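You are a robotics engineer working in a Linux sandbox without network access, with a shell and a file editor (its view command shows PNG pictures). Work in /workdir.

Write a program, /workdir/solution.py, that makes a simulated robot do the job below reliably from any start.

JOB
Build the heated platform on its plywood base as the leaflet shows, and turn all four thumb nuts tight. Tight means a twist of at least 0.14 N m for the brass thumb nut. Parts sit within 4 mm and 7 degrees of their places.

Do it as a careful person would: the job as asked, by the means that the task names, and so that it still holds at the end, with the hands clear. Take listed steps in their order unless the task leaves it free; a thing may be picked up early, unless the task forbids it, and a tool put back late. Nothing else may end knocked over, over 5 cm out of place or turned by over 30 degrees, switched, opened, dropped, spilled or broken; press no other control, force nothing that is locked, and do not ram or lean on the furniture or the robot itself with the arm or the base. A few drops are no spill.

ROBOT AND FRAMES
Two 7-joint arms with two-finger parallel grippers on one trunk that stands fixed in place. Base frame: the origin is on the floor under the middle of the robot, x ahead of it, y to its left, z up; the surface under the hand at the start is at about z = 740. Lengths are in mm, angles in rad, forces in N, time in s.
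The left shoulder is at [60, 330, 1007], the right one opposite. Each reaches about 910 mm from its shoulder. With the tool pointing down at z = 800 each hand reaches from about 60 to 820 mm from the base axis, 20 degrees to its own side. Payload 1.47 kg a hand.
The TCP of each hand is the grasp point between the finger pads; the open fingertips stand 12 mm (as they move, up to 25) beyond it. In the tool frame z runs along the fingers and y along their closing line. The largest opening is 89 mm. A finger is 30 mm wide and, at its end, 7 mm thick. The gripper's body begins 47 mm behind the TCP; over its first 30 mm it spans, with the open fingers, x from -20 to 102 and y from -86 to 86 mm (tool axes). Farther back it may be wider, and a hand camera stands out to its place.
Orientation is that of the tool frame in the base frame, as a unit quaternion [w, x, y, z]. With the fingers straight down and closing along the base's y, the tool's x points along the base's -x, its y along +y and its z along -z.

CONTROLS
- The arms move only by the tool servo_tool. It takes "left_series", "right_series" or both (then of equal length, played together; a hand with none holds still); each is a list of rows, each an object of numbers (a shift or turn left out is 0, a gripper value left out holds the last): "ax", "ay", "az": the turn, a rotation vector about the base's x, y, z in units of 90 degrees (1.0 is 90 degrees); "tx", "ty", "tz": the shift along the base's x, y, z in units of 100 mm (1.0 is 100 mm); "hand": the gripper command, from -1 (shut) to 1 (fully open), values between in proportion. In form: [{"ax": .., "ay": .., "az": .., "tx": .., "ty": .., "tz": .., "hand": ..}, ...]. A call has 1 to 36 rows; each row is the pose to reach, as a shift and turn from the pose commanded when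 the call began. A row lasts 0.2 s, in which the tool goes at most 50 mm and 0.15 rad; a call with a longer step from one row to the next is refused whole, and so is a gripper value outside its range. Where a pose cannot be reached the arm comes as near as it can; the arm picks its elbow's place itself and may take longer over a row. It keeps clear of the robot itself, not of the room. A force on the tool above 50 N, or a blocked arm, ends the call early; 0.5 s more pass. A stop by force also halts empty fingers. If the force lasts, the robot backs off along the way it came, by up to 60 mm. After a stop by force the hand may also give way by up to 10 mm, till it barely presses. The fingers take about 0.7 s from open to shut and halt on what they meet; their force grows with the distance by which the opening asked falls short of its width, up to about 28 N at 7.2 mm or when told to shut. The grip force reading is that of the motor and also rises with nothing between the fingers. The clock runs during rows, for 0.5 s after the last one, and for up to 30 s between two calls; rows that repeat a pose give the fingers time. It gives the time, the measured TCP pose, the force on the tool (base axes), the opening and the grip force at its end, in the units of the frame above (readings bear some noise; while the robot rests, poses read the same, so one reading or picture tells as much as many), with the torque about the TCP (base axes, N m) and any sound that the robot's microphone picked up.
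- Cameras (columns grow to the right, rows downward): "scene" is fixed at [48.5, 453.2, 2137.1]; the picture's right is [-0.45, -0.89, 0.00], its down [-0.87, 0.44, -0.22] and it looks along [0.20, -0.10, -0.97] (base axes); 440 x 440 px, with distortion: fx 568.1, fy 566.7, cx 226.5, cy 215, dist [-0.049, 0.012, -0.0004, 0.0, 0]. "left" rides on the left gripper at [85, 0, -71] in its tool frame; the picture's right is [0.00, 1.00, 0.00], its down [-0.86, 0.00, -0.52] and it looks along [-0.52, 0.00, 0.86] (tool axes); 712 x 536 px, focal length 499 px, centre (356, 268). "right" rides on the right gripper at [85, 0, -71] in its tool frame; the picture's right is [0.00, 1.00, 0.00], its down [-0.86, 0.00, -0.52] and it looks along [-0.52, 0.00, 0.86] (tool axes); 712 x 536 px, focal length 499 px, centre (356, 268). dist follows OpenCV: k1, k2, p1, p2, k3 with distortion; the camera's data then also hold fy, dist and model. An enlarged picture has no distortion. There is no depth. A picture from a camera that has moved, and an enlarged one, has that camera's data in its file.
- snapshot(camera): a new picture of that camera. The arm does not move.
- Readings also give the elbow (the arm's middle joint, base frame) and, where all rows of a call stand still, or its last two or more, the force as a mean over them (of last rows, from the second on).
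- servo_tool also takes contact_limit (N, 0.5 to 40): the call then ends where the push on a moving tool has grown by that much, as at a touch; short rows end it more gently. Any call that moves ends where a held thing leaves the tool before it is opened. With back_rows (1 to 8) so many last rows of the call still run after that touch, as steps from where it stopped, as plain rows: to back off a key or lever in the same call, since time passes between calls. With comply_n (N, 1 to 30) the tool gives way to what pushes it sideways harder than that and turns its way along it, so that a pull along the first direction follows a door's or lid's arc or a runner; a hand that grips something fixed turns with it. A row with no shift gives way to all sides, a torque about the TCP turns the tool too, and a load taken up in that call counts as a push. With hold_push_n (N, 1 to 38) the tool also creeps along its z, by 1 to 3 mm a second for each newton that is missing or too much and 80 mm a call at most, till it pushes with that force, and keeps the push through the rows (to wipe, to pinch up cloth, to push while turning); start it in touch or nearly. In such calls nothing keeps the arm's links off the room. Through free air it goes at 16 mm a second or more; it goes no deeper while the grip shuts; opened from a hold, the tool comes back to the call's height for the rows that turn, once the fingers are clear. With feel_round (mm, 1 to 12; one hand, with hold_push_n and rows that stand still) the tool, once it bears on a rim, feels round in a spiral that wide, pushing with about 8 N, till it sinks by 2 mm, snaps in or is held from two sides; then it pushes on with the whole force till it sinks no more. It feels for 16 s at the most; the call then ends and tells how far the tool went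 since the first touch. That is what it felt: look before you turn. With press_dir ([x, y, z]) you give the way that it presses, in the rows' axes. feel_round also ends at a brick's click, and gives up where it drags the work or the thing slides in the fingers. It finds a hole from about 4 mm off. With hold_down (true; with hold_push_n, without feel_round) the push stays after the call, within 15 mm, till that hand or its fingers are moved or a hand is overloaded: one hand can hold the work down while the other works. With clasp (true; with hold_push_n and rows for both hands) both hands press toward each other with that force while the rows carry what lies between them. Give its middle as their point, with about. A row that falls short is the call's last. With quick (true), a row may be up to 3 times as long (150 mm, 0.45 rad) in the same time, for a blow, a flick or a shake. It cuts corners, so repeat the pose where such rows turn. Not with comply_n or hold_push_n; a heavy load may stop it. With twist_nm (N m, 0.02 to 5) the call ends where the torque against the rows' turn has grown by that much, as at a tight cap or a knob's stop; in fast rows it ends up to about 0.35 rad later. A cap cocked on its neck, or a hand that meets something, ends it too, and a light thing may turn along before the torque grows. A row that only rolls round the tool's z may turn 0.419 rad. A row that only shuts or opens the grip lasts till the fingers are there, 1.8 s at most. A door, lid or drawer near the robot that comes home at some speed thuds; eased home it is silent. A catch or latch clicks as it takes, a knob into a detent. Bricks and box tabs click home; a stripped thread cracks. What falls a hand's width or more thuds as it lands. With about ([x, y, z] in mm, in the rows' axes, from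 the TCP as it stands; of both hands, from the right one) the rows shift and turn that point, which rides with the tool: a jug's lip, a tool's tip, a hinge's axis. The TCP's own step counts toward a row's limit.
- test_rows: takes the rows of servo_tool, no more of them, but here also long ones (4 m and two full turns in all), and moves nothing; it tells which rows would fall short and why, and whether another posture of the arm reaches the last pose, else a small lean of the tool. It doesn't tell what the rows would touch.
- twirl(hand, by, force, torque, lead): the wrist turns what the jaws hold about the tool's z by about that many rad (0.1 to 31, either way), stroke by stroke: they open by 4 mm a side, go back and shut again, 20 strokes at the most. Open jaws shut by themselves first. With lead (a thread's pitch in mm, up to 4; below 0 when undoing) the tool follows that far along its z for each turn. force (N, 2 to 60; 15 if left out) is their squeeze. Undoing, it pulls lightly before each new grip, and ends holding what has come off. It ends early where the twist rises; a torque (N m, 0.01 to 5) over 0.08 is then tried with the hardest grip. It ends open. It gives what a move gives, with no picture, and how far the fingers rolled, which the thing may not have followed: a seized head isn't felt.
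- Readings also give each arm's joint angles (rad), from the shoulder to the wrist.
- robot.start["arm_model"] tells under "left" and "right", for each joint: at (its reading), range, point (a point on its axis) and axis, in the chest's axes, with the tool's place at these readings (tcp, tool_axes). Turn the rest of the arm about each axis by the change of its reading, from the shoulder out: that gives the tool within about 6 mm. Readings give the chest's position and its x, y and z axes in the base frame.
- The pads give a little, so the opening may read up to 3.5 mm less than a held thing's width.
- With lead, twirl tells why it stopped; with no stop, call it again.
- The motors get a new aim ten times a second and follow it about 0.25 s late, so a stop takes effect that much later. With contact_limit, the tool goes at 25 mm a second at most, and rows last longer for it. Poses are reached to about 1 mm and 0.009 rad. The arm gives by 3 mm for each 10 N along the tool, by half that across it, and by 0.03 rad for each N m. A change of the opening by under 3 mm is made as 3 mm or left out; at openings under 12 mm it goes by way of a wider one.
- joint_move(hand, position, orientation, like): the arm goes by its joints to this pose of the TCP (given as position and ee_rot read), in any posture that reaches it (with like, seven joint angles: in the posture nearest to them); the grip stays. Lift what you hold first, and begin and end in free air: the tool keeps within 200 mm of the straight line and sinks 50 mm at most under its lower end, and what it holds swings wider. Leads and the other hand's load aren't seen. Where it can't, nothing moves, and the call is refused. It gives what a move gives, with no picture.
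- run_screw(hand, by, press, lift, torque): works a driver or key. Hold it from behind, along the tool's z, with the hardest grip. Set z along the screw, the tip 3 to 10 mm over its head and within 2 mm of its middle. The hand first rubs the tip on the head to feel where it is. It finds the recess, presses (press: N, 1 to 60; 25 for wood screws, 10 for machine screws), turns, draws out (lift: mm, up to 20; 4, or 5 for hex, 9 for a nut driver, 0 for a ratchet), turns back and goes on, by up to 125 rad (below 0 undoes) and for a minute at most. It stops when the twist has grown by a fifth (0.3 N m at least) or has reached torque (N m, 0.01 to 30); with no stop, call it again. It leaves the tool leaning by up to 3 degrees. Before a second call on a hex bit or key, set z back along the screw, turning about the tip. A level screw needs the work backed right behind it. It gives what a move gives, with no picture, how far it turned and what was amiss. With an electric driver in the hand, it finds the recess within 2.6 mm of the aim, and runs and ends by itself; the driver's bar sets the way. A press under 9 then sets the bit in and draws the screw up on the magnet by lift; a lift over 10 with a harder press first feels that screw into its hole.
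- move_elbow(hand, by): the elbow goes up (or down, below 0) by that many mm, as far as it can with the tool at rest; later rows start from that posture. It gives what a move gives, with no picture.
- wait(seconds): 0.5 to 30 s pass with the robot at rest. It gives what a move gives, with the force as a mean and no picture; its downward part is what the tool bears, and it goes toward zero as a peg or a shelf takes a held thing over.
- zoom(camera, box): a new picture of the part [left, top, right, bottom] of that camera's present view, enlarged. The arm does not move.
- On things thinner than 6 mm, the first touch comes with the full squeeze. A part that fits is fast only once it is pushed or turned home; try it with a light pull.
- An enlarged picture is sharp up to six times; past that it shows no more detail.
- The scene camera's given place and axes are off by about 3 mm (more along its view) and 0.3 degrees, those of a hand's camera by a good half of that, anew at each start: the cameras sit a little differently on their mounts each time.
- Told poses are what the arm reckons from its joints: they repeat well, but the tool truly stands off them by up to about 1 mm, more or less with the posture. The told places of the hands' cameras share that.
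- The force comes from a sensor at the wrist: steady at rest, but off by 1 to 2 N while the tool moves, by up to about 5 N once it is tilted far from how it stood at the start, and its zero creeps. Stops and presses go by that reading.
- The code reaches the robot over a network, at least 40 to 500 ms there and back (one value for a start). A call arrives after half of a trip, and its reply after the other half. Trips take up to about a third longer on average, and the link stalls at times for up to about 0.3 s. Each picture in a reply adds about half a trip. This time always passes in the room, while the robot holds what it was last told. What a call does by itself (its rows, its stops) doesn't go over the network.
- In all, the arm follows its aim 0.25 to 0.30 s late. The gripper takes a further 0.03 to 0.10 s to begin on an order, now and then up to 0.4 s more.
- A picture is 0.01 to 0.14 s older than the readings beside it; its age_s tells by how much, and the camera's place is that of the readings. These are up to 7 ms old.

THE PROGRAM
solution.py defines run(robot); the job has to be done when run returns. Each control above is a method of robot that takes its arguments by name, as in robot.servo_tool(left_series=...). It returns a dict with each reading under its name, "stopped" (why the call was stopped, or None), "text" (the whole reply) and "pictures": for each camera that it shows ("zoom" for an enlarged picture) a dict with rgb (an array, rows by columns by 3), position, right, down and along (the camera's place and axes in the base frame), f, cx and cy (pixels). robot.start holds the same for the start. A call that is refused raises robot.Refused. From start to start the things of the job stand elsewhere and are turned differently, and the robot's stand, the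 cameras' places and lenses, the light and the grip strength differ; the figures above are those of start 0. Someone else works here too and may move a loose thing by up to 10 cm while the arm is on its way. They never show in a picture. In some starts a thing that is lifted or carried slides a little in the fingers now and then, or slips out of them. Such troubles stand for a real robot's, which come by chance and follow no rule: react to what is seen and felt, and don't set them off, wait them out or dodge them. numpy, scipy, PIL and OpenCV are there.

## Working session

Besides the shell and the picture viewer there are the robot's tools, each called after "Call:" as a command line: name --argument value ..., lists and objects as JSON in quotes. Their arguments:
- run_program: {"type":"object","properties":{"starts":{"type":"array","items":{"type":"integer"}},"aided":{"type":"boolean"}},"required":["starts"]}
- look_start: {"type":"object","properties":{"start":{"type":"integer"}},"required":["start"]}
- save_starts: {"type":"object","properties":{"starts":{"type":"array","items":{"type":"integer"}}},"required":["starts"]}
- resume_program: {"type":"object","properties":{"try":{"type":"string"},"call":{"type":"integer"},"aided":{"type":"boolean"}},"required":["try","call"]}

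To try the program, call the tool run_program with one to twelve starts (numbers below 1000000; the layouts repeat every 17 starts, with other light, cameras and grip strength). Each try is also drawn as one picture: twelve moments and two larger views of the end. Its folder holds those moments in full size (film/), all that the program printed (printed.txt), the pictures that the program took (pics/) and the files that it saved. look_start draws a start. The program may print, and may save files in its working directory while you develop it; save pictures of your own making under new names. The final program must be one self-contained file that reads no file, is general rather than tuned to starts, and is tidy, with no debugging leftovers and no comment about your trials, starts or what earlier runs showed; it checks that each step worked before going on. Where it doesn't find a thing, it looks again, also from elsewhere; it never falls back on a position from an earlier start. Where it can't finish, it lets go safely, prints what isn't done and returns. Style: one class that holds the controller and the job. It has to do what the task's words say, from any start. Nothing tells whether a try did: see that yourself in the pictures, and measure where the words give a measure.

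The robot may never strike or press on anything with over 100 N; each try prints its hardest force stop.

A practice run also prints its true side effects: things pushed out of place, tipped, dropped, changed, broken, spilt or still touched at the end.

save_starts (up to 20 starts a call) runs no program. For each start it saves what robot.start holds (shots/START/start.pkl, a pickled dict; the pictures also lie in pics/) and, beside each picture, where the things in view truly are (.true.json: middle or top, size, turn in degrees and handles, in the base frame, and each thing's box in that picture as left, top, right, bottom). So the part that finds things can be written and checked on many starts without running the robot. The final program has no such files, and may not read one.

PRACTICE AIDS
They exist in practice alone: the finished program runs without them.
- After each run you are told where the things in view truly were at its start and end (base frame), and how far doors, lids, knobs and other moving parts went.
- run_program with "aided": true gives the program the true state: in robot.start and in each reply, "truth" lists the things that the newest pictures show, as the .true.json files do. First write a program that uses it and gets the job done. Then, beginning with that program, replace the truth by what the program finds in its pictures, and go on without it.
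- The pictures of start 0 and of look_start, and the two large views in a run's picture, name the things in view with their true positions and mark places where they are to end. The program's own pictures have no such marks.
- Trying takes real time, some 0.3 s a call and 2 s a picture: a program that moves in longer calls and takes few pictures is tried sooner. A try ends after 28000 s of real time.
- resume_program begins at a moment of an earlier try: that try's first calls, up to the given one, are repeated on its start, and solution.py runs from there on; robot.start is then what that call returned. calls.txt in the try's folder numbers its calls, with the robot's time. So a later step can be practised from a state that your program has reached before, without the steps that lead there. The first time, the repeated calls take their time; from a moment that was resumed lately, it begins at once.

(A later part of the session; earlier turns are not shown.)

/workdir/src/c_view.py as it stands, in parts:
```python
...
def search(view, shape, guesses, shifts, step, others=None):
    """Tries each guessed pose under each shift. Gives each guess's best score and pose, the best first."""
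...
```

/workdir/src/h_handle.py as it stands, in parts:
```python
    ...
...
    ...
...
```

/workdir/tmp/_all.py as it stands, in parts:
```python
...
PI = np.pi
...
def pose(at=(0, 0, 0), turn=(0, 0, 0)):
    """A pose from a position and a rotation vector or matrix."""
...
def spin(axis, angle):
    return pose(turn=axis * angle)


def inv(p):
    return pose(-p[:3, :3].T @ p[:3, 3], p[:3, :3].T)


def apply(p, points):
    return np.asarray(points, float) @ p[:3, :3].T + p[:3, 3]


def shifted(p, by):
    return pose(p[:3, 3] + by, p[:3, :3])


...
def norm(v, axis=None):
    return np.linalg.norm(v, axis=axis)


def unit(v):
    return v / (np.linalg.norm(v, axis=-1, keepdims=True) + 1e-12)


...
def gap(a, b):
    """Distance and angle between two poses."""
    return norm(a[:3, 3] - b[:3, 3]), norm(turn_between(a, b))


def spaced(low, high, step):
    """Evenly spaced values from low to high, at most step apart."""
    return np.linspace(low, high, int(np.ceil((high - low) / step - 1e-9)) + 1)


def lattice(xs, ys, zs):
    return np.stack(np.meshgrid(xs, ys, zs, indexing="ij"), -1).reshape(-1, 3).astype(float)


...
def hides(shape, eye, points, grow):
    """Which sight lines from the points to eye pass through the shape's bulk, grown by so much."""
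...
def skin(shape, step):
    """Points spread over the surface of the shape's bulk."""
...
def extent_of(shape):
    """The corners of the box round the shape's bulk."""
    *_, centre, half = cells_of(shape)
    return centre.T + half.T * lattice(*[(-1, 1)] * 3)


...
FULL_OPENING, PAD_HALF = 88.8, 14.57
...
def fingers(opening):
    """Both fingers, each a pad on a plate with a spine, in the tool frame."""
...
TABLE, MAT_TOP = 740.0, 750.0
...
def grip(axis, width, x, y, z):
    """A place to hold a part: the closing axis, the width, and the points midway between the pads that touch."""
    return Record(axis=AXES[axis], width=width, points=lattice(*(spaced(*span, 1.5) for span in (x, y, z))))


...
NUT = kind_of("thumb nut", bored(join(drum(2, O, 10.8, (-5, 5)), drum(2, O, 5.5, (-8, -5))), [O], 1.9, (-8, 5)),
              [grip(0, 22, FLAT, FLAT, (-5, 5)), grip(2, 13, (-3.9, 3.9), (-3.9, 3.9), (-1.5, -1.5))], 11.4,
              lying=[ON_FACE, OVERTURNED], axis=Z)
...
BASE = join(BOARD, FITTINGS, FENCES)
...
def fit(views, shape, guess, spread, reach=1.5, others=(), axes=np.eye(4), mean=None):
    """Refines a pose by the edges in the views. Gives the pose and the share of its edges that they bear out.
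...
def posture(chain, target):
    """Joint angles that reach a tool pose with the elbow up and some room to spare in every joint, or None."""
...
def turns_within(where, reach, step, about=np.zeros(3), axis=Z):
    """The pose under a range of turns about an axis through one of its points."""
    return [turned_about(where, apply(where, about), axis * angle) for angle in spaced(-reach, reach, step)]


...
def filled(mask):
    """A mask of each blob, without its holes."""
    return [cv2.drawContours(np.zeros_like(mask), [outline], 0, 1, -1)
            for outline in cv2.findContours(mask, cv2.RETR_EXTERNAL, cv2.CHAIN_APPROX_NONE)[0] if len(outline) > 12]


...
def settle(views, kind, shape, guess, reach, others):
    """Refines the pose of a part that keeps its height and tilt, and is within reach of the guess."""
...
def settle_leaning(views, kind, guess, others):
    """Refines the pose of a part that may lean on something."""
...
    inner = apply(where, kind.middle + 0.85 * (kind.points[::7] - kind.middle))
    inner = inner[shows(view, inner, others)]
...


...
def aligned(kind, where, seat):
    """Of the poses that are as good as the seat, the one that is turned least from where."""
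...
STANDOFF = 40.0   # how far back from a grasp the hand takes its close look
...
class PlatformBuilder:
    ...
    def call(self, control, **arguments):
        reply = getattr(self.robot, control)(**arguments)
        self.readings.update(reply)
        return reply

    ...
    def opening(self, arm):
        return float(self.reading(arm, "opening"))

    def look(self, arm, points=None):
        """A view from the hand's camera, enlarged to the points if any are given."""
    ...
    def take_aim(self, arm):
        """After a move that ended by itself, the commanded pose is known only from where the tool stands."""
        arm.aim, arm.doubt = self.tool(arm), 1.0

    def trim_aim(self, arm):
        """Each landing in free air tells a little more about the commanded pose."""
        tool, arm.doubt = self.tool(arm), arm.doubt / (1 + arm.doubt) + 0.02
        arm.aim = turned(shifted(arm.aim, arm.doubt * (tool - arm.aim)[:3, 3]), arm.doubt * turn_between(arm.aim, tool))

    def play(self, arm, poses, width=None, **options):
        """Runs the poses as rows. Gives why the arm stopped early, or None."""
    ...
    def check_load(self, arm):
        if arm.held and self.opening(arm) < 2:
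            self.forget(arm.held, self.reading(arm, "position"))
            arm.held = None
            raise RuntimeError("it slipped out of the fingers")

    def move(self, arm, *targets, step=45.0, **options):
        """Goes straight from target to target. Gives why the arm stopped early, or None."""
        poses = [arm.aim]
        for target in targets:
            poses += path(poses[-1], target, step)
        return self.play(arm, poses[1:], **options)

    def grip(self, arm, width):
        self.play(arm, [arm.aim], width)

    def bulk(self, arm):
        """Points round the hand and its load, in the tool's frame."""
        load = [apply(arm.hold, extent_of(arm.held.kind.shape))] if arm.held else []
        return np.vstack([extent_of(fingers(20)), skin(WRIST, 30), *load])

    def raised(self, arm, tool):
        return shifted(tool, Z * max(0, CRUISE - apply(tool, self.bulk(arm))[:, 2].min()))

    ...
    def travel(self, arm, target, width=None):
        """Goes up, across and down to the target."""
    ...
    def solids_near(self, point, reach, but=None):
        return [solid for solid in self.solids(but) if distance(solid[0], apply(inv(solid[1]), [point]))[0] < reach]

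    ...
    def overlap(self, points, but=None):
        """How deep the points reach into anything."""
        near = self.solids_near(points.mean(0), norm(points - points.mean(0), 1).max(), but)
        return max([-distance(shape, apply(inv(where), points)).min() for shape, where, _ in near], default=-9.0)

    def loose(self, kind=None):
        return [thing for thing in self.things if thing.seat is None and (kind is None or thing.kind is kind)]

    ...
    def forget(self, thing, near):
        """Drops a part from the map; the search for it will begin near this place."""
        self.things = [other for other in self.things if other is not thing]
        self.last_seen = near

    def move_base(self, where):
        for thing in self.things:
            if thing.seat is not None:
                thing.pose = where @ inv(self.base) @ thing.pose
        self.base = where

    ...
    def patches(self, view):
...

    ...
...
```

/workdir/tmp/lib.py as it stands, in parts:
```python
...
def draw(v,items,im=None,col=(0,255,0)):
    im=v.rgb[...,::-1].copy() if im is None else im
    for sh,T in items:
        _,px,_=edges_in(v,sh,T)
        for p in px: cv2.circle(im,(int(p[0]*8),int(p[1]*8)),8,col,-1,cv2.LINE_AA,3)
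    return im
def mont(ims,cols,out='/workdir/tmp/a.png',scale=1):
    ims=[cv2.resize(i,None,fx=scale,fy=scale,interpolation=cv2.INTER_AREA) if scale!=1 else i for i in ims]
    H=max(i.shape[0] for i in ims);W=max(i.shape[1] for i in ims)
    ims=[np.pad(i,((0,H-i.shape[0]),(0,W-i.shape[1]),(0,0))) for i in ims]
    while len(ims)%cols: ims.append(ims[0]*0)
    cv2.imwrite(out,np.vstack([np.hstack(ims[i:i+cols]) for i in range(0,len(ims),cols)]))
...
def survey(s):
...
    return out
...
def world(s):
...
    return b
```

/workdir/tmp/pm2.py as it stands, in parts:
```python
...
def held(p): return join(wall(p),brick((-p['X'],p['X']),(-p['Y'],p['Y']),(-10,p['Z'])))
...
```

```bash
    # ------------------------------------------------------------------------------------------------- finding parts

    def survey(self):
        """Calibrates both hand cameras, and maps the mat, the leaflet, the base and the parts."""
        self.find_layout()
        views = []
        for arm, stations in zip(self.arms[::-1], (STATIONS[:1], STATIONS[1:])):
            own = [self.look(arm) for y in stations if self.look_down([arm], (10, y, 330), (PI / 2, -PI / 2))]
            if not own:
                self.grip(arm, FULL_OPENING)
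                own = [self.look(arm)]
            arm.mount = camera_mount(own)
            views += [mounted(view, arm.mount) for view in own]
        self.map_out(views)

    def find_layout(self):
        """Finds the mat and the leaflet in the scene camera's picture."""
        view = view_of(self.robot.start["pictures"]["scene"])
        self.mat, share = find_mat(view)
        if share < 0.2:
            view = view_of(self.call("snapshot", camera="scene")["pictures"]["scene"])
            self.mat, share = find_mat(view)
        if share < 0.1:
            raise RuntimeError("the mat is not in sight")
        self.leaflet, self.last_seen = find_leaflet(view, self.mat), self.mat[:3, 3]

    def map_out(self, views):
        level = (0.2, 1e-4, 1e-4)
        self.mat, _ = fit(views, MAT, self.mat, (10, 10, *level, 0.03), 16)
        self.leaflet, _ = fit(views, LEAFLET, self.leaflet, (8, 8, *level, 0.03), 12)
        fits = [fit(views, BASE, find_base(view, self.mat), (5, 5, *level, 0.05), 6) for view in views
                if shows(view, self.mat[None, :3, 3])[0]]
        self.base, share = max(fits, key=lambda f: f[1], default=(None, 0))
        if share < 0.4:
            raise RuntimeError("the plywood base is not in sight")
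        for view in views:
            view.screens.append((box((-95, 122), (-76, 90), (0, 0.1)), self.base, 0))
        self.find_parts(views, 0.76, 1)
        self.find_parts(views, 0.7)

    def patches(self, view):
        solids = [(FITTINGS, self.base), (FENCES, self.base), (LEAFLET_ROOM, self.leaflet), *self.solids()[3:]]
        return strange_patches(view, solids, self.base, self.mat)

    def find_parts(self, views, least, ways=9):
        """Looks in the views for the parts whose place isn't known, the big ones first."""
        for kind in BIG_FIRST:
            while self.missing(kind) and self.find_some(kind, views, least, ways_to_rest(kind)[:ways]):
                pass

    def find_some(self, kind, views, least, ways):
        rough, fine, wanted = [], [], self.missing(kind)
        for view in views:
            for patch in self.patches(view):
                place = on_plane(view, np.argwhere(patch).mean(0)[::-1], MAT_TOP)
                rough += readings_of(view, patch, kind, ways, self.level_at, self.solids_near(place, kind.radius + 50))
        for r in sorted(rough, key=lambda r: -r.score):
            sure = [f for f in fine if f.score > 0.85]
            if (len(sure) < wanted and len(fine) < 8 + 5 * wanted and all(gap(f.pose, r.pose)[0] > 14 for f in sure)
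                    and likeness(r.view, kind, r.shape, r.pose, 1, r.others)):
                r.pose, share = settle([r.view], kind, r.shape, r.pose, r.reach, r.others)
                r.score = likeness(r.view, kind, r.shape, r.pose, share, r.others)
                fine.append(r)
        if len(ways) > 1 and not any(f.score > max(least, 0.8) for f in fine):
            for f in sorted(fine, key=lambda f: -f.score)[:3]:
                where, share = settle_leaning([f.view], kind, f.pose, f.others)
                fine.append(Record(pose=where, shape=kind.shape, view=f.view,
                                   score=likeness(f.view, kind, kind.shape, where, share, f.others) - 0.06))
        for f in sorted(fine, key=lambda f: -f.score):
            ghost = any(k is kind and gap(where, f.pose)[0] < 8 for k, where in self.ghosts)
            if (f.score > (0.85 if ghost else least) and self.missing(kind)
                    and self.overlap(apply(f.pose, kind.points[::2])) < 3):
                self.things.append(Record(kind=kind, pose=f.pose, seat=None, score=f.score, failures=0))
                self.stands += [(kind.stand, f.pose)] * (f.shape is not kind.shape)
        return self.missing(kind) < wanted

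    def check_things(self, view):
        """Forgets the loose parts that the view shows to be no longer where they were."""
        for thing in self.loose():
            kind, others = thing.kind, self.solids_near(thing.pose[:3, 3], thing.kind.radius + 50, thing)
            if likeness(view, kind, kind.shape, thing.pose, 1, others, False) > 0.93:
                where, share = settle([view], kind, kind.shape, thing.pose, 3, others)
                if likeness(view, kind, kind.shape, where, share, others) < 0.5:
                    self.forget(thing, self.last_seen)

    def search_view(self, arm, least):
        """Takes a view, and a closer one of each patch in it that is still unexplained."""
        view = self.look(arm)
        self.check_things(view)
        self.find_parts([view], 0.76)
        for patch in sorted(self.patches(view), key=lambda patch: -patch.sum())[:4]:
            if any(map(self.missing, BIG_FIRST)):
                spot = on_plane(view, cv2.convexHull(cv2.findNonZero(patch))[:, 0], MAT_TOP)
                self.find_parts([self.look(arm, np.vstack([spot + by for by in shifts_within(25, 50)]))], least)

    def hunt(self, kind):
        """Looks for the missing parts of a kind: round where one was last, then all over the mat from all sides."""
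        x, y, _ = apply(inv(self.mat), self.last_seen)
        places = [(np.clip(x, -130, 130), y, 300)] + [(10, s, 330) for s in sorted(STATIONS, key=lambda s: abs(s - y))]
        places += [(side, s, 330) for side in (130, -110) for s in (*STATIONS, -400, 470)]
        rounds = ((0.62, (PI / 2, -PI / 2)), (0.5, (0, PI, PI / 4, -PI / 4)))
        for (least, headings), place in itertools.product(rounds, places):
            arm = self.look_down(self.arms, place, headings)
            if arm:
                self.search_view(arm, least)
            if not self.missing(kind):
                return
        raise RuntimeError("it is nowhere to be seen")
E
cat > src/h_handle.py <<'E'

    # ------------------------------------------------------------------------------------------------------ planning

    def crowd(self, kind, where, margin, but):
        """What a hand on a part in this pose has to keep clear of."""
        centre, reach = apply(where, kind.middle), kind.radius + 45
        floor = centre + np.vstack([shifts_within(reach, 3), shifts_within(300, 15)])
        floor[:, 2] = self.level_at(floor)
        points = np.vstack([apply(self.mat, MAT.points), apply(self.base, BOARD.points),
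                            *(apply(place, skin(shape, 2.0)) for shape, place, *_ in
                              [(FITTINGS, self.base), (FENCES, self.base), *self.solids(but)[3:]])])
        points = np.vstack([points[norm((points - centre)[:, :2], 1) < reach + 15], points[::9]])
        leaflet = apply(self.leaflet, skin(LEAFLET, 7.0))
        margins = np.repeat([1.2, margin, margin + 6], [len(floor), len(points), len(leaflet)])
        points = np.vstack([floor, points, leaflet])
        near = norm(points - centre, 1) < 380
        return Record(points=points[near], margins=margins[near])

    def free_spots(self, thing, arm):
        """Clear places on the mat that both this arm and the one nearest to the base reach well."""
        spots = apply(self.mat, lattice(*(spaced(-h, h, 15) for h in MAT_HALF - 25), [0]))
        room = np.min([distance(shape, apply(inv(where), spots + 4 * Z)) for shape, where, _ in self.solids()[1:]], 0)
        room = np.minimum(room, (MAT_HALF + 15 - np.abs(apply(inv(self.mat), spots)[:, :2])).min(1)) - thing.kind.radius
        builder = min(self.arms, key=lambda a: norm(a.chain.points[0] - self.base[:3, 3]))
        costs = norm(spots - thing.pose[:3, 3], 1) / 500 + np.maximum(45 - room, 0) / 15
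        for reach in (norm((spots - a.chain.points[0])[:, :2], 1) for a in (arm, builder)):
            costs += np.maximum(np.abs(reach - 470) - 130, 0) / 25
        costs[room < 8] = np.inf
        for _ in range(3):
            if np.isfinite(costs.min()):
                spot = spots[costs.argmin()]
                yield spot, costs.min()
                costs[norm(spots - spot, 1) < 70] = np.inf

    def plan(self, thing, seat):
        """A grasp that takes a part to its seat or, with seat None, to a better place and way to lie."""
        kind = thing.kind
        for margins, play in (((3.0, 1.5), (10, 6)), ((1.2, 0.4), (6, 4))):
            crowd = self.crowd(kind, thing.pose, margins[0], thing)
            picks = [Record(pose=where, crowd=crowd, cost=0) for where in spun(kind, thing.pose)]
            if seat is None:
                grasps = [best_grasp(kind, picks, self.ways_to_set_down(thing, arm), STEEPEST, play, [arm], self.effort)
                          for arm in self.arms]
                grasp = min(filter(None, grasps), key=lambda g: g.cost, default=None)
            else:
                crowd = self.crowd(kind, self.base @ seat, margins[1], thing)
                goals = [Record(pose=where, crowd=crowd, cost=0) for where in equals(kind, self.base @ seat)]
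                grasp = best_grasp(kind, picks, goals, 0.05 if kind is NUT else 0.6, play, self.arms, self.effort)
            if grasp:
                return grasp
        return None

    def ways_to_set_down(self, thing, arm):
        kind, goals = thing.kind, []
        for spot, cost in self.free_spots(thing, arm):
            crowd = self.crowd(kind, pose(spot), 5.0, thing)
            for _, rest in ways_to_rest(kind)[-len(kind.rests):]:
                turns = quarter_turns(kind, rest)
                if turns <= quarter_turns(kind, thing.pose):
                    headings = [0] if stands_on_axis(kind, rest) else np.arange(8) * PI / 4
                    goals += [Record(pose=where, crowd=crowd, cost=cost + 8 * turns) for heading in headings
                              for where in equals(kind, pose(spot, Z * heading) @ rest)]
        return goals

    def way_out(self, thing, tool, width):
        """The shortest level shift that brings a part, with the hand on it, out from under the other parts."""
        def covered(by, grow):
            points = apply(shifted(thing.pose, by), thing.kind.points[::2])
            return any(hides(other.kind.shape, *np.split(apply(inv(other.pose), [points[0] + 9999 * Z, *points]), [1]), grow).any()
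                       for other in [])
        return np.zeros(3)
E
python3 - <<'E'
p='/workdir/src/h_handle.py'; s=open(p).read()
s=s[:s.index("    def way_out")]+'''    def lies_under(self, thing, by, grow):
        """Whether the part, shifted so, would have another part over it."""
        points = apply(shifted(thing.pose, by), thing.kind.points[::2])
        return any(hides(other.kind.shape, apply(inv(other.pose), points[0] + 9999 * Z), apply(inv(other.pose), points),
                         grow).any() for other in self.loose() if other is not thing)

    def way_out(self, thing, tool, width):
        """The shortest level shift that brings a part, with the hand on it, out from under the other parts."""
        if not self.lies_under(thing, 0, -1.5):
            return None
        body, hand = apply(thing.pose, thing.kind.points[::2]), apply(tool, skin(fingers(width), 4.0))
        ways = [unit(thing.pose[:3, :3] @ apply(spin(Z, k * PI / 18), X) * [1, 1, 0]) for k in range(36)]
        for length in range(4, 140, 4):
            ways = [way for way in ways if self.overlap(body + way * length + 2 * Z * (body[:, 2:] < body[:, 2].mean()), thing)
                    < 0 > self.overlap(hand + way * length, thing) + 0.5]
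            for way in ways:
                if not self.lies_under(thing, way * length, 4):
                    return way * length
        return None

    # ------------------------------------------------------------------------------------------------------ handling

    def pick(self, thing, grasp):
        """Takes a part. Gives False, with the hand still empty, if a close look calls for another grasp."""
        arm, before = grasp.arm, thing.pose
        self.travel(arm, grasp.pose @ grasp.tool @ pose(-STANDOFF * Z), grasp.openings[0])
        self.inspect(arm, thing)
        shift, turn = gap(before, thing.pose)
        if shift > 4 or turn > 0.2:
            return False
        tool = thing.pose @ inv(before) @ grasp.pose @ grasp.tool
        if self.move(arm, tool @ pose(-0.8 * STANDOFF * Z), tool, step=5, contact_limit=7):
            self.back_off(arm)
            raise RuntimeError("the fingers met something on the way in")
        miss = (inv(self.tool(arm)) @ tool)[:3, 3]
        self.grip(arm, 0)
        if not max(2, grasp.width - 4.5) < self.opening(arm) < grasp.width + 1.5:
            self.grip(arm, grasp.openings[0])
            self.back_off(arm)
            raise RuntimeError("the fingers did not close on it")
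        slide = self.way_out(thing, tool, grasp.width)
        arm.held, arm.hold = thing, pose(miss * [1, 0, 1]) @ inv(grasp.tool)
        if slide is not None:
            self.move(arm, shifted(arm.aim, slide + 0.3 * Z), step=5, contact_limit=10)
        if self.move(arm, shifted(arm.aim, 12 * Z), step=5, contact_limit=15):
            raise RuntimeError("it is caught on something")
        return True

    def back_off(self, arm):
        self.move(arm, arm.aim @ pose(-STANDOFF * Z), step=14)

    def inspect(self, arm, thing):
        """Measures a part that is not held from close by. Forgets it if it isn't there."""
        kind, others = thing.kind, self.solids_near(thing.pose[:3, 3], thing.kind.radius + 60, thing)
        views = [self.look(arm, apply(thing.pose, kind.middle + (extent_of(kind.shape) - kind.middle) * (1 + 7 / kind.radius)))]
        where, share = settle(views, kind, kind.shape, thing.pose, 4, others)
        if share < 0.75:
            where, share = max((where, share + 0.05), settle_leaning(views, kind, where, others), key=lambda f: f[1])
        if likeness(views[0], kind, kind.shape, where, share, others, least_shown=0.15) < 0.45:
            self.ghosts += [(kind, thing.pose)] * (thing.score < 0.8)
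            self.forget(thing, thing.pose[:3, 3])
            raise RuntimeError("it is not where it was")
        thing.pose = where

    def measure_hold(self, arm, views):
        """Finds how the held part sits in the fingers; it may have slid or turned between them."""
        kind, tool = arm.held.kind, views[0].tool
        guess, step = tool @ arm.hold, 1 / kind.radius
        near = fit(views, kind.shape, guess, (0.8, 0.3, 0.8, 0.006, 0.02, 0.006), axes=tool)
        guesses = turns_within(guess, 0.4, max(step, 0.025), apply(inv(arm.hold), 16 * Z), tool[:3, 1])
        shifts = lattice(spaced(-9, 9, 0.75), [0], spaced(-9, 9, 0.75)) @ tool[:3, :3].T
        far = [fit(views, kind.shape, where, (3, 0.3, 3, 0.006, 0.1, 0.006), axes=tool)
               for _, where in search(views[-1], kind.shape, guesses, shifts, 0.75, ())[:2]]
        where, share = max((near[0], near[1] + 0.04), *far, key=lambda f: f[1])
        if share < 0.4:
            raise RuntimeError("it does not sit in the fingers as it should")
        arm.hold = inv(tool) @ where

    def measure(self, arm, with_base):
        """Measures the held part and, in the same pictures, the base. Gives the part's pose."""
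        kind = arm.held.kind
        views = [self.look(arm)] if with_base or kind.radius > 45 else []
        if kind.radius <= 45:
            corners = kind.middle + (extent_of(kind.shape) - kind.middle) * (1 + 9 / kind.radius)
            views.append(self.look(arm, apply(self.tool(arm) @ arm.hold, corners)))
        self.check_load(arm)
        self.measure_hold(arm, views)
        where = views[0].tool @ arm.hold
        if with_base:
            others = [(kind.shape, where, 0.7), *((shape, p, 0.7) for shape, p, _ in self.solids_near(self.base[:3, 3], 110)[2:])]
            level = pose((*self.base[:2, 3], MAT_TOP + 9), Z * np.arctan2(self.base[1, 0], self.base[0, 0]))
            base, share = fit(views, BASE, self.base, (2, 2, 1, 0.004, 0.004, 0.01), 3, others, mean=level)
            if share < 0.4:
                raise RuntimeError("the base is not where it was")
            self.move_base(base)
        return where

    def line_up(self, arm, goal, entry, on_base):
        """Brings the held part just above a goal, given on the base or the table. Gives the tool's pose at the goal."""
        for _ in range(3):
            where = self.measure(arm, on_base)
            tool = aligned(arm.held.kind, where, self.base @ goal if on_base else goal) @ inv(arm.hold)
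            hover = shifted(tool, Z * (entry + 5))
            shift, turn = gap(arm.aim, hover)
            if turn > 0.5:
                raise RuntimeError("it has turned too far in the fingers")
            if self.move(arm, shifted(hover, Z * max(0, (arm.aim - hover)[2, 3])), hover, step=15):
                raise RuntimeError("it met something on the way down")
            self.trim_aim(arm)
            if shift < 20 and turn < 0.08:
                break
        return tool

    def lower(self, arm, tool, force):
        """Goes gently down to just past a pose, or to a touch. Gives how far above that pose the tool stands."""
        self.move(arm, shifted(tool, -1.2 * Z), step=2.4, contact_limit=force)
        return (self.tool(arm) - tool)[2, 3]

    def release(self, arm, opening):
        thing, arm.held = arm.held, None
        thing.pose = self.tool(arm) @ arm.hold
        self.grip(arm, opening)
        self.back_off(arm)

    def set_down(self, grasp):
        arm = grasp.arm
        self.travel(arm, self.raised(arm, grasp.goal @ grasp.tool))
        self.lower(arm, self.line_up(arm, grasp.goal, 0, False), 3)
        self.release(arm, grasp.openings[1])

    def fits(self, kind, where, seat):
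        """Whether a part sits down in its seat."""
        goal = aligned(kind, where, self.base @ seat)
        miss = (where - goal)[:3, 3]
        return norm(miss[:2]) < 2.5 and abs(miss[2]) < 1.8 and gap(where, goal)[1] < min(0.09, 2.5 / kind.radius)

    def insert(self, grasp, seat):
        """Puts the held part into its seat, feeling for the way in where it doesn't go straight in."""
        arm, kind = grasp.arm, grasp.arm.held.kind
        self.travel(arm, self.raised(arm, grasp.goal @ grasp.tool))
        for _ in range(4):
            tool = self.line_up(arm, seat, kind.entry, True)
            if kind is NUT:
                return self.screw_down(arm, tool, seat)
            for _ in range(2):
                if self.lower(arm, tool, 5) < 1.0:
                    break
                self.play(arm, [arm.aim] * 2, hold_push_n=9, feel_round=2.5, press_dir=[0, 0, -1])
                tool = shifted(tool, (self.tool(arm) - tool)[:3, 3] * [1, 1, 0])
            if self.fits(kind, self.measure(arm, True), seat):
                return self.release(arm, grasp.openings[1])
            self.move(arm, shifted(arm.aim, Z * (kind.entry + 8 - (arm.aim - tool)[2, 3])), step=5, contact_limit=25)
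        raise RuntimeError("it does not go in")

    def screw_down(self, arm, tool, seat):
        thing = arm.held
        self.lower(arm, shifted(tool, Z * (NUT.entry - 4)), 3)
        arm.held = None
        for _ in range(6):
            reply = self.call("twirl", hand=arm.side, by=31, force=15, torque=0.2, lead=0.7)
            self.take_aim(arm)
            if "twist" in reply["text"] and reply["stopped"]:
                break
        thing.pose = self.tool(arm) @ arm.hold
        self.back_off(arm)

    def let_go(self, arm):
        """Sets down whatever the hand still holds, on a free spot and by touch."""
        thing = arm.held
        self.move(arm, self.raised(arm, arm.aim), step=5, contact_limit=25)
        for spot, _ in self.free_spots(thing, arm):
            points = apply(arm.aim @ arm.hold, thing.kind.points)
            low = min(points[:, 2].min(), apply(arm.aim, self.bulk(arm)[:8])[:, 2].min())
            tool = shifted(arm.aim, spot - [*points.mean(0)[:2], low])
            if posture(arm.chain, tool) is not None:
                self.travel(arm, shifted(tool, 25 * Z))
                self.lower(arm, shifted(tool, -8 * Z), 3)
                break
        self.release(arm, min(self.opening(arm) + 12, FULL_OPENING))
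        self.forget(thing, thing.pose[:3, 3])

    # ------------------------------------------------------------------------------------------------------ the steps

    def advance(self, kind, seat):
        """Takes one part into the seat, or one move nearer to it. Gives whether the seat is filled."""
        if not self.loose(kind):
            self.hunt(kind)
        things = sorted(self.loose(kind), key=lambda t: (t.failures, gap(t.pose, self.base @ seat)[0]))
        for goal, thing in itertools.product((seat, None), things):
            grasp = self.plan(thing, goal)
            if grasp:
                break
        else:
            self.forget(things[0], things[0].pose[:3, 3])
            raise RuntimeError("no grasp is in reach")
        thing.failures += 1
        if not self.pick(thing, grasp):
            thing.failures -= 1
            return False
        if goal is None:
            self.set_down(grasp)
            thing.failures -= 1
            return False
        self.insert(grasp, seat)
        self.inspect(grasp.arm, thing)
        if not self.fits(kind, thing.pose, seat):
            raise RuntimeError("it did not stay in its seat")
        thing.seat = seat
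        return True

    def install(self, kind, seat):
        for _ in range(12):
            try:
                for arm in self.arms:
                    if arm.held:
                        self.let_go(arm)
                if self.advance(kind, seat):
                    return True
            except (RuntimeError, self.robot.Refused) as trouble:
                print(f"{kind.name}: {trouble}")
        return False
E
python3 - <<'E'
p='/workdir/src/c_view.py'; s=open(p).read()
old=s[s.index("def view_of"):s.index("def project")]
new='''def view_of(data):
    axes = Rotation.from_matrix(np.array([data["right"], data["down"], data["along"]]).T).as_matrix()
    camera, rgb = pose(data["position"], axes), np.ascontiguousarray(data["rgb"])
    if data.get("dist") is not None:
        lens, ideal = (np.array([[data["f"], 0, data["cx"]], [0, fy, data["cy"]], [0, 0, 1]], float)
                       for fy in (data.get("fy", data["f"]), data["f"]))
        rgb = cv2.undistort(rgb, lens, np.array(data["dist"], float), None, ideal)
    return Record(camera=camera, eye=camera[:3, 3], f=float(data["f"]), rgb=rgb, size=np.array(rgb.shape[1::-1]),
                  centre=np.array([data["cx"], data["cy"]]) - 0.5, screens=[], cache={})


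def seen_from(view, camera):
    """The same picture, as taken by a camera in this pose."""
    return Record(**{**vars(view), "camera": camera, "eye": camera[:3, 3]})


'''
s=s.replace(old,new); open(p,'w').write(s)
p='/workdir/src/f_arm.py'; s=open(p).read()
s=s.replace('''            whole = view_of(self.robot.start["pictures"][arm.side])
            whole.camera = self.tool(arm) @ CAMERA @ arm.mount
            whole.eye = whole.camera[:3, 3]
''','''            whole = seen_from(view_of(self.robot.start["pictures"][arm.side]), self.tool(arm) @ arm.camera)
''').replace("return mounted(view, arm.mount)","return seen_from(view, view.tool @ arm.camera)").replace("mount=np.eye(4), held","camera=CAMERA, held").replace("self.mat = self.base = self.leaflet = None","self.mat = self.base = self.leaflet = self.last_seen = None")
open(p,'w').write(s)
p='/workdir/src/g_world.py'; s=open(p).read()
s=s.replace('''            arm.mount = camera_mount(own)
            views += [mounted(view, arm.mount) for view in own]''','''            arm.camera = true_camera(own)
            views += [seen_from(view, view.tool @ arm.camera) for view in own]''')
s=s.replace("if likeness(view, kind, kind.shape, thing.pose, 1, others, False) > 0.93:","if share_shown(view, kind.shape, thing.pose, others) > 0.8:")
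open(p,'w').write(s)
p='/workdir/src/e_find.py'; s=open(p).read()
old=s[s.index("def camera_mount"):s.index("def find_leaflet")]
new='''def true_camera(views):
    """How the camera truly sits in the tool's frame, from its views of the open fingers."""
    shape, views = fingers(FULL_OPENING), [seen_from(view, CAMERA) for view in views]
    for view in views:
        view.screens = []
    shifts = shifts_within(4, 1, spaced(-7, 7, 1)) @ CAMERA[:3, :3].T
    guess = search(views[0], shape, [np.eye(4)], shifts, 0.8, ())[0][1]
    where, _ = fit(views, shape, guess, (2, 2, 3, 0.004, 0.004, 0.004), axes=CAMERA, mean=np.eye(4))
    return inv(where) @ CAMERA


'''
s=s.replace(old,new)
old=s[s.index("def likeness"):s.index("def readings_of")]
new='''def share_shown(view, shape, where, others):
    return shows(view, apply(where, edges_in_sight(shape, apply(inv(where), view.eye))[0]), others).mean()


def right_colour(view, kind, where, others):
    inner = apply(where, kind.middle + 0.85 * (kind.points[::7] - kind.middle))
    inner = inner[shows(view, inner, others)]
    return len(inner) > 0 and (reddish(colours_at(view, inner)).mean() > 0.3) == kind.red


def likeness(view, kind, shape, where, share, others):
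    """The share of edges borne out, less for a part that is partly hidden, and none for the wrong colour."""
    shown = share_shown(view, shape, where, others)
    return share * shown ** 0.3 if shown > 0.4 and right_colour(view, kind, where, others) else 0.0


'''
s=s.replace(old,new); open(p,'w').write(s)
p='/workdir/src/h_handle.py'; s=open(p).read()
s=s.replace("if likeness(views[0], kind, kind.shape, where, share, others, least_shown=0.15) < 0.45:","if share < 0.5 or not right_colour(views[0], kind, where, others):")
open(p,'w').write(s)
p='/workdir/src/b_parts.py'; s=open(p).read()
s=s.replace("LEAFLET_LEAN =","LEAFLET_ROOM = box((-5, 9), (-219, 219), (-3, 311))\nLEAFLET_LEAN =")
open(p,'w').write(s)
p='/workdir/tmp/lib.py'; s=open(p).read()
s=s[:s.index("View=view_of")]+'''
def tview(p):
    v=view_of(p); v.tool=pose(p['tool'][:3,3],v.camera[:3,:3]@CAMERA[:3,:3].T); o=round(p['opening']*2)/2
    v.screens=[(fingers(o),v.tool,.4),(knuckles(o),v.tool,0)]; return seen_from(v,v.tool@CAMERA)
import time,json
offs=[(0,0),(100,-50),(0,-100),(100,100),(50,0),(150,0),(100,-100),(100,100),(100,-100),(100,50),(100,50),(200,50),(0,0),(200,-50),(150,50),(50,-50),(100,50)]
def survey(s):
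    d=glob.glob(f'/workdir/runs/00[89]_start{s}')[0]; out=[]
    for ks in ((0,),(1,2,3)):
        own=[tview(pic(f'{d}/sv{k}.pkl')) for k in ks]; C=true_camera(own); out+=[seen_from(v,v.tool@C) for v in own]
    return out
def fresh(s,cls=PlatformBuilder):
    st=pickle.load(open(f'/workdir/shots/{s}/start.pkl','rb')); return cls(Record(start=st))
def dump(b,f):
    K=BIG_FIRST.index if 0 else (lambda k:[i for i,x in enumerate(BIG_FIRST) if x is k][0])
    pickle.dump(dict(mat=b.mat,base=b.base,leaflet=b.leaflet,things=[(K(t.kind),t.pose,t.score) for t in b.things],stands=[([i for i,k in enumerate(BIG_FIRST) if k.stand is sh][0],T) for sh,T in b.stands]),open(f,'wb'))
def world(s):
    b=fresh(s); d=pickle.load(open(f'/workdir/tmp/world{s}.pkl','rb')); b.mat,b.base,b.leaflet=d['mat'],d['base'],d['leaflet']
    b.things=[Record(kind=BIG_FIRST[i],pose=T,score=sc,seat=None,failures=0) for i,T,sc in d['things']]; b.stands=[(BIG_FIRST[i].stand,T) for i,T in d['stands']]
    return b
'''
open(p,'w').write(s)
E
cat > tmp/t7.py <<'E'
from lib import *
NAME={'platform wall':WALL,'clamp bar':BAR,'idler roller':IDLER,'geared roller':GEARED,'nylon spacer':SPACER,'bearing block':BLOCK,'platform heater':HEATER,'roller motor':MOTOR}
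if __name__=='__main__':
  ims=[]
  for s in map(int,sys.argv[1:]):
    b=fresh(s); b.find_layout(); vs=survey(s); t=time.time()
    b.map_out(vs)
    print(s,'time %.0f'%(time.time()-t),(b.mat[:2,3]-offs[s]).round(1),(b.base[:2,3]-offs[s]).round(1),'missing',[k.name for k in BIG_FIRST if b.missing(k)],' '.join('%s%.2f'%(t.kind.name.split()[-1][:3],t.score)+('' if t.pose[2,2]>.995 else '/%.0f'%np.degrees(np.arccos(t.pose[2,2]))) for t in b.things if t.score<.8 or t.pose[2,2]<.995),len(b.stands))
    dump(b,f'world{s}.pkl')
    for t in json.load(open(f'/workdir/shots/{s}/pics/000_scene.true.json'))['things']:
        k=NAME.get(t['name'])
        if k:
            e=min([(norm(apply(x.pose,k.middle)-t['centre']),x.score) for x in b.things if x.kind is k],default=(99,0))
            if e[0]>3: print('   off',t['name'],t['centre'],t['tilt'],np.round(e,2))
E
cd tmp; (OMP_NUM_THREADS=1 timeout 550 python3 -u t7.py 1 7 12 16 0 2 3 6 8 > o1.txt 2>&1 &  OMP_NUM_THREADS=1 timeout 550 python3 -u t7.py 5 11 14 4 9 10 13 15 > o2.txt 2>&1; wait); cat o1.txt o2.txt
```

```text
1 time 18 [402.9 289.2] [422.9 302.1] missing [] blo0.92/90 blo0.80/90 5
7 time 28 [403.4 290.1] [423.5 302.4] missing [] bar0.89/14 blo0.92/90 nut0.75/12 5
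12 time 19 [402.8 289.3] [423.2 302.8] missing ['motor']  5
   off roller motor [360.0, -108.0, 764.0] 13 [99  0]
16 time 18 [402.6 291.1] [422.5 303.7] missing [] nut0.76 nut0.90/37 5
0 time 14 [402.7 289.9] [423.  302.7] missing [] rol0.79 rol0.78 5
2 time 15 [402.7 290.1] [423.1 303.8] missing [] blo0.81/90 5
3 time 14 [402.7 290.9] [422.7 303.8] missing ['spacer']  5
   off nylon spacer [505.0, 777.0, 761.0] 0 [80.68  0.95]
6 time 17 [403.6 289.9] [423.8 303.2] missing ['spacer'] rol0.79 blo0.93/90 5
   off nylon spacer [402.0, 578.0, 761.0] 0 [43.05  1.  ]
8 time 21 [403.  289.2] [423.3 303.1] missing [] bar0.79 blo0.79 bar0.74 5
5 time 24 [403.4 290.4] [423.5 304.4] missing [] bar0.71 bar0.71 nut0.74/90 5
   off clamp bar [420.0, 179.0, 755.0] 0 [135.41   0.71]
11 time 14 [402.7 289.6] [422.8 303.6] missing []  5
14 time 20 [403.4 289. ] [422.9 302.3] missing [] bar0.80 mot0.74 spa0.99/90 5
4 time 15 [403.9 289.8] [424.  302.4] missing [] rol0.76 5
9 time 27 [403.2 290.1] [423.3 301.9] missing ['spacer']  4
   off nylon spacer [526.0, 727.0, 761.0] 0 [121.78   0.99]
10 time 18 [402.4 290.1] [421.9 303.2] missing [] mot0.77 5
13 time 23 [403.7 290.8] [423.8 303.9] missing ['thumb nut'] blo0.86/90 5
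15 time 18 [402.6 290.2] [422.7 303.2] missing [] rol0.78 5
   off clamp bar [351.0, 95.0, 755.0] 0 [290.42   0.82]  File "<stdin>", line 2
    s=s[:s.index("    def way_out")]+'''    def lies_under(self, thing, by, grow):
                                     ^
SyntaxError: unterminated triple-quoted string literal (detected at line 222)
```

```bash
ls -t /tmp/bash_jobs.*/ | head -3; d=/tmp/bash_jobs.$UID; ls $d/$(ls -t $d | sed -n 2p); grep -l "def lies_under" -r $d 2>/dev/null
```

```text
2836434ba317
2836434ba317
```

```bash
cd /workdir && python3 - <<'E'
p='/workdir/src/h_handle.py'; s=open(p).read()
open(p,'w').write(s[:s.index("    def way_out")])
E
cat >> src/h_handle.py <<'E'
    def lies_under(self, thing, by, grow):
        """Whether the part, shifted so, would have another part over it."""
        points = apply(shifted(thing.pose, by), thing.kind.points[::2])
        return any(hides(other.kind.shape, apply(inv(other.pose), points[0] + 9999 * Z), apply(inv(other.pose), points),
                         grow).any() for other in self.loose() if other is not thing)

    def way_out(self, thing, tool, width):
        """The shortest level shift that brings a part, with the hand on it, out from under the other parts."""
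        if not self.lies_under(thing, 0, -2):
            return None
        body, hand = apply(thing.pose, thing.kind.points), apply(tool, skin(fingers(width), 4.0))
        body = body[np.abs(body[:, 2] - body[:, 2].mean()) < 0.3 * np.ptp(body[:, 2])]
        ways = [unit(apply(spin(Z, k * PI / 18), thing.pose[:3, 0]) * [1, 1, 0]) for k in range(36)]
        for length in range(4, 140, 4):
            ways = [way for way in ways if self.overlap(np.vstack([body, hand]) + way * length, thing) < -0.5]
            for way in ways:
                if not self.lies_under(thing, way * length, 4):
                    return way * length
        return None
E
cat > src/i_hands.py <<'E'

    # ------------------------------------------------------------------------------------------------------ handling

    def pick(self, thing, grasp):
        """Takes a part. Gives False, with the hand still empty, if a close look calls for another grasp."""
        arm, before = grasp.arm, thing.pose
        self.travel(arm, grasp.pose @ grasp.tool @ pose(-STANDOFF * Z), grasp.openings[0])
        self.inspect(arm, thing)
        shift, turn = gap(before, thing.pose)
        if shift > 4 or turn > 0.2:
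            return False
        tool = thing.pose @ inv(before) @ grasp.pose @ grasp.tool
        if self.move(arm, tool @ pose(-0.8 * STANDOFF * Z), tool, step=5, contact_limit=7):
            self.back_off(arm)
            raise RuntimeError("the fingers met something on the way in")
        miss = (inv(self.tool(arm)) @ tool)[:3, 3]
        self.grip(arm, 0)
        if not max(2, grasp.width - 4.5) < self.opening(arm) < grasp.width + 1.5:
            self.grip(arm, grasp.openings[0])
            self.back_off(arm)
            raise RuntimeError("the fingers did not close on it")
        slide = self.way_out(thing, tool, grasp.width)
        arm.held, arm.hold = thing, pose(miss * [1, 0, 1]) @ inv(grasp.tool)
        if slide is not None:
            self.move(arm, shifted(arm.aim, slide + 0.3 * Z), step=5, contact_limit=10)
        if self.move(arm, shifted(arm.aim, 12 * Z), step=5, contact_limit=15):
            raise RuntimeError("it is caught on something")
        return True

    def back_off(self, arm):
        self.move(arm, arm.aim @ pose(-STANDOFF * Z), step=14)

    def close_look(self, arm, kind, where):
        corners = kind.middle + (extent_of(kind.shape) - kind.middle) * (1 + 8 / kind.radius)
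        return self.look(arm, apply(where, corners))

    def inspect(self, arm, thing):
        """Measures a part that is not held from close by. Forgets it if it isn't there."""
        kind, others = thing.kind, self.solids_near(thing.pose[:3, 3], thing.kind.radius + 60, thing)
        views = [self.close_look(arm, kind, thing.pose)]
        where, share = settle(views, kind, kind.shape, thing.pose, 4, others)
        if share < 0.75:
            where, share = max((where, share + 0.05), settle_leaning(views, kind, where, others), key=lambda f: f[1])
        if share < 0.5 or not right_colour(views[0], kind, where, others):
            self.ghosts += [(kind, thing.pose)] * int(thing.score < 0.8)
            self.forget(thing, thing.pose[:3, 3])
            raise RuntimeError("it is not where it was")
        thing.pose = where

    def measure_hold(self, arm, views):
        """Finds how the held part sits in the fingers; it may have slid or turned between them."""
        kind, tool = arm.held.kind, views[0].tool
        guess = tool @ arm.hold
        near = fit(views, kind.shape, guess, (0.8, 0.3, 0.8, 0.006, 0.02, 0.006), axes=tool)
        guesses = turns_within(guess, 0.4, max(1 / kind.radius, 0.025), apply(inv(arm.hold), 16 * Z), tool[:3, 1])
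        shifts = lattice(spaced(-9, 9, 0.75), [0], spaced(-9, 9, 0.75)) @ tool[:3, :3].T
        far = [fit(views, kind.shape, where, (3, 0.3, 3, 0.006, 0.1, 0.006), axes=tool)
               for _, where in search(views[-1], kind.shape, guesses, shifts, 0.75, ())[:2]]
        where, share = max((near[0], near[1] + 0.04), *far, key=lambda f: f[1])
        if share < 0.4:
            raise RuntimeError("it does not sit in the fingers as it should")
        arm.hold = inv(tool) @ where

    def measure(self, arm, with_base):
        """Measures the held part and, in the same pictures, the base. Gives the part's pose."""
        kind = arm.held.kind
        views = [self.look(arm)] if with_base or kind.radius > 45 else []
        if kind.radius <= 45:
            views.append(self.close_look(arm, kind, self.tool(arm) @ arm.hold))
        self.check_load(arm)
        self.measure_hold(arm, views)
        where = views[0].tool @ arm.hold
        if with_base:
            parts = [(shape, p) for shape, p, _ in self.solids_near(self.base[:3, 3], 110)[2:]] + [(kind.shape, where)]
            level = pose((*self.base[:2, 3], MAT_TOP + 9), Z * np.arctan2(self.base[1, 0], self.base[0, 0]))
            base, share = fit(views, BASE, self.base, (2, 2, 1, 0.004, 0.004, 0.01), 3, [(*p, 0.7) for p in parts], mean=level)
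            if share < 0.4:
                raise RuntimeError("the base is not where it was")
            self.move_base(base)
        return where

    def line_up(self, arm, goal, entry, on_base):
        """Brings the held part just above a goal, given on the base or the table. Gives the tool's pose at the goal."""
        for _ in range(3):
            where = self.measure(arm, on_base)
            tool = aligned(arm.held.kind, where, self.base @ goal if on_base else goal) @ inv(arm.hold)
            hover = shifted(tool, Z * (entry + 5))
            shift, turn = gap(arm.aim, hover)
            if turn > 0.5:
                raise RuntimeError("it has turned too far in the fingers")
            if self.move(arm, shifted(hover, Z * max(0, (arm.aim - hover)[2, 3])), hover, step=15):
                raise RuntimeError("it met something on the way down")
            self.trim_aim(arm)
            if shift < 20 and turn < 0.08:
                break
        return tool

    def lower(self, arm, tool, force):
        """Goes gently down to just past a pose, or to a touch. Gives how far above that pose the tool stands."""
        self.move(arm, shifted(tool, -1.2 * Z), step=2.4, contact_limit=force)
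        return (self.tool(arm) - tool)[2, 3]

    def release(self, arm, opening):
        thing, arm.held = arm.held, None
        thing.pose = self.tool(arm) @ arm.hold
        self.grip(arm, opening)
        self.back_off(arm)

    def set_down(self, grasp):
        arm = grasp.arm
        self.travel(arm, self.raised(arm, grasp.goal @ grasp.tool))
        self.lower(arm, self.line_up(arm, grasp.goal, 0, False), 3)
        self.release(arm, grasp.openings[1])

    def fits(self, kind, where, seat):
        """Whether a part sits down in its seat."""
        goal = aligned(kind, where, self.base @ seat)
        miss = (where - goal)[:3, 3]
        return norm(miss[:2]) < 2.5 and abs(miss[2]) < 1.8 and gap(where, goal)[1] < min(0.09, 2.5 / kind.radius)

    def insert(self, grasp, seat):
        """Puts the held part into its seat, feeling for the way in where it doesn't go straight in."""
        arm, kind = grasp.arm, grasp.arm.held.kind
        self.travel(arm, self.raised(arm, grasp.goal @ grasp.tool))
        for _ in range(4):
            tool = self.line_up(arm, seat, kind.entry, True)
            if kind is NUT:
                return self.screw_down(arm, tool, seat)
            for _ in range(2):
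                if self.lower(arm, tool, 5) < 1.0:
                    break
                self.play(arm, [arm.aim] * 2, hold_push_n=9, feel_round=2.5, press_dir=[0, 0, -1])
                tool = shifted(tool, (self.tool(arm) - tool)[:3, 3] * [1, 1, 0])
            if self.fits(kind, self.measure(arm, True), seat):
                return self.release(arm, grasp.openings[1])
            self.move(arm, shifted(arm.aim, Z * (kind.entry + 8 - (arm.aim - tool)[2, 3])), step=5, contact_limit=25)
        raise RuntimeError("it does not go in")

    def screw_down(self, arm, tool, seat):
        thing = arm.held
        self.lower(arm, shifted(tool, Z * (NUT.entry - 4)), 3)
        arm.held = None
        for _ in range(6):
            reply = self.call("twirl", hand=arm.side, by=31, force=15, torque=0.2, lead=0.7)
            self.take_aim(arm)
            if reply["stopped"]:
                break
        thing.pose = self.tool(arm) @ arm.hold
        self.back_off(arm)

    def let_go(self, arm):
        """Sets down whatever the hand still holds, on a free spot and by touch."""
        thing = arm.held
        self.move(arm, self.raised(arm, arm.aim), step=5, contact_limit=25)
        for spot, _ in self.free_spots(thing, arm):
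            points = apply(arm.aim @ arm.hold, thing.kind.points)
            low = min(points[:, 2].min(), apply(arm.aim, self.bulk(arm)[:8])[:, 2].min())
            tool = shifted(arm.aim, spot - [*points.mean(0)[:2], low])
            if posture(arm.chain, tool) is not None:
                self.travel(arm, shifted(tool, 25 * Z))
                self.lower(arm, shifted(tool, -8 * Z), 3)
                break
        self.release(arm, min(self.opening(arm) + 12, FULL_OPENING))
        self.forget(thing, thing.pose[:3, 3])

    # ------------------------------------------------------------------------------------------------------ the steps

    def choose(self, kind, seat):
        """A loose part and a grasp for it, and whether that leads straight to the seat."""
        things = sorted(self.loose(kind), key=lambda t: (t.failures, gap(t.pose, self.base @ seat)[0]))
        for goal, thing in itertools.product((seat, None), things):
            grasp = self.plan(thing, goal)
            if grasp:
                return thing, grasp, goal is not None
        self.forget(things[0], things[0].pose[:3, 3])
        raise RuntimeError("no grasp is in reach")

    def advance(self, kind, seat):
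        """Takes one part into the seat, or one move nearer to it. Gives whether the seat is filled."""
        if not self.loose(kind):
            self.hunt(kind)
        thing, grasp, direct = self.choose(kind, seat)
        thing.failures += 1
        if self.pick(thing, grasp):
            if direct:
                self.insert(grasp, seat)
                self.inspect(grasp.arm, thing)
                if not self.fits(kind, thing.pose, seat):
                    raise RuntimeError("it did not stay in its seat")
                thing.seat = seat
                return True
            self.set_down(grasp)
        thing.failures -= 1
        return False

    def install(self, kind, seat):
        for _ in range(12):
            try:
                for arm in self.arms:
                    if arm.held:
                        self.let_go(arm)
                if self.advance(kind, seat):
                    return True
            except (RuntimeError, self.robot.Refused) as trouble:
                print(f"{kind.name}: {trouble}")
        return False
E
cd tmp; cat > t8.py <<'E'
from lib import *
ims=[]
for a in sys.argv[1:]:
    s,k=map(int,a.split(':')); b=world(s); v=survey(s)[k]
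    im=draw(v,[(t.kind.shape,t.pose) for t in b.things])
    for m in b.patches(v):
        cv2.drawContours(im,cv2.findContours(m,cv2.RETR_EXTERNAL,cv2.CHAIN_APPROX_NONE)[0],-1,(255,0,255),1)
    cv2.putText(im,a,(5,20),0,.7,(0,0,255),2); ims.append(im)
mont(ims,3,scale=.8)
E
OMP_NUM_THREADS=1 timeout 200 python3 -u t8.py 3:1 6:1 9:1 13:0 12:0 5:3 15:2 15:3 7:0
```

```text
(no output)
```

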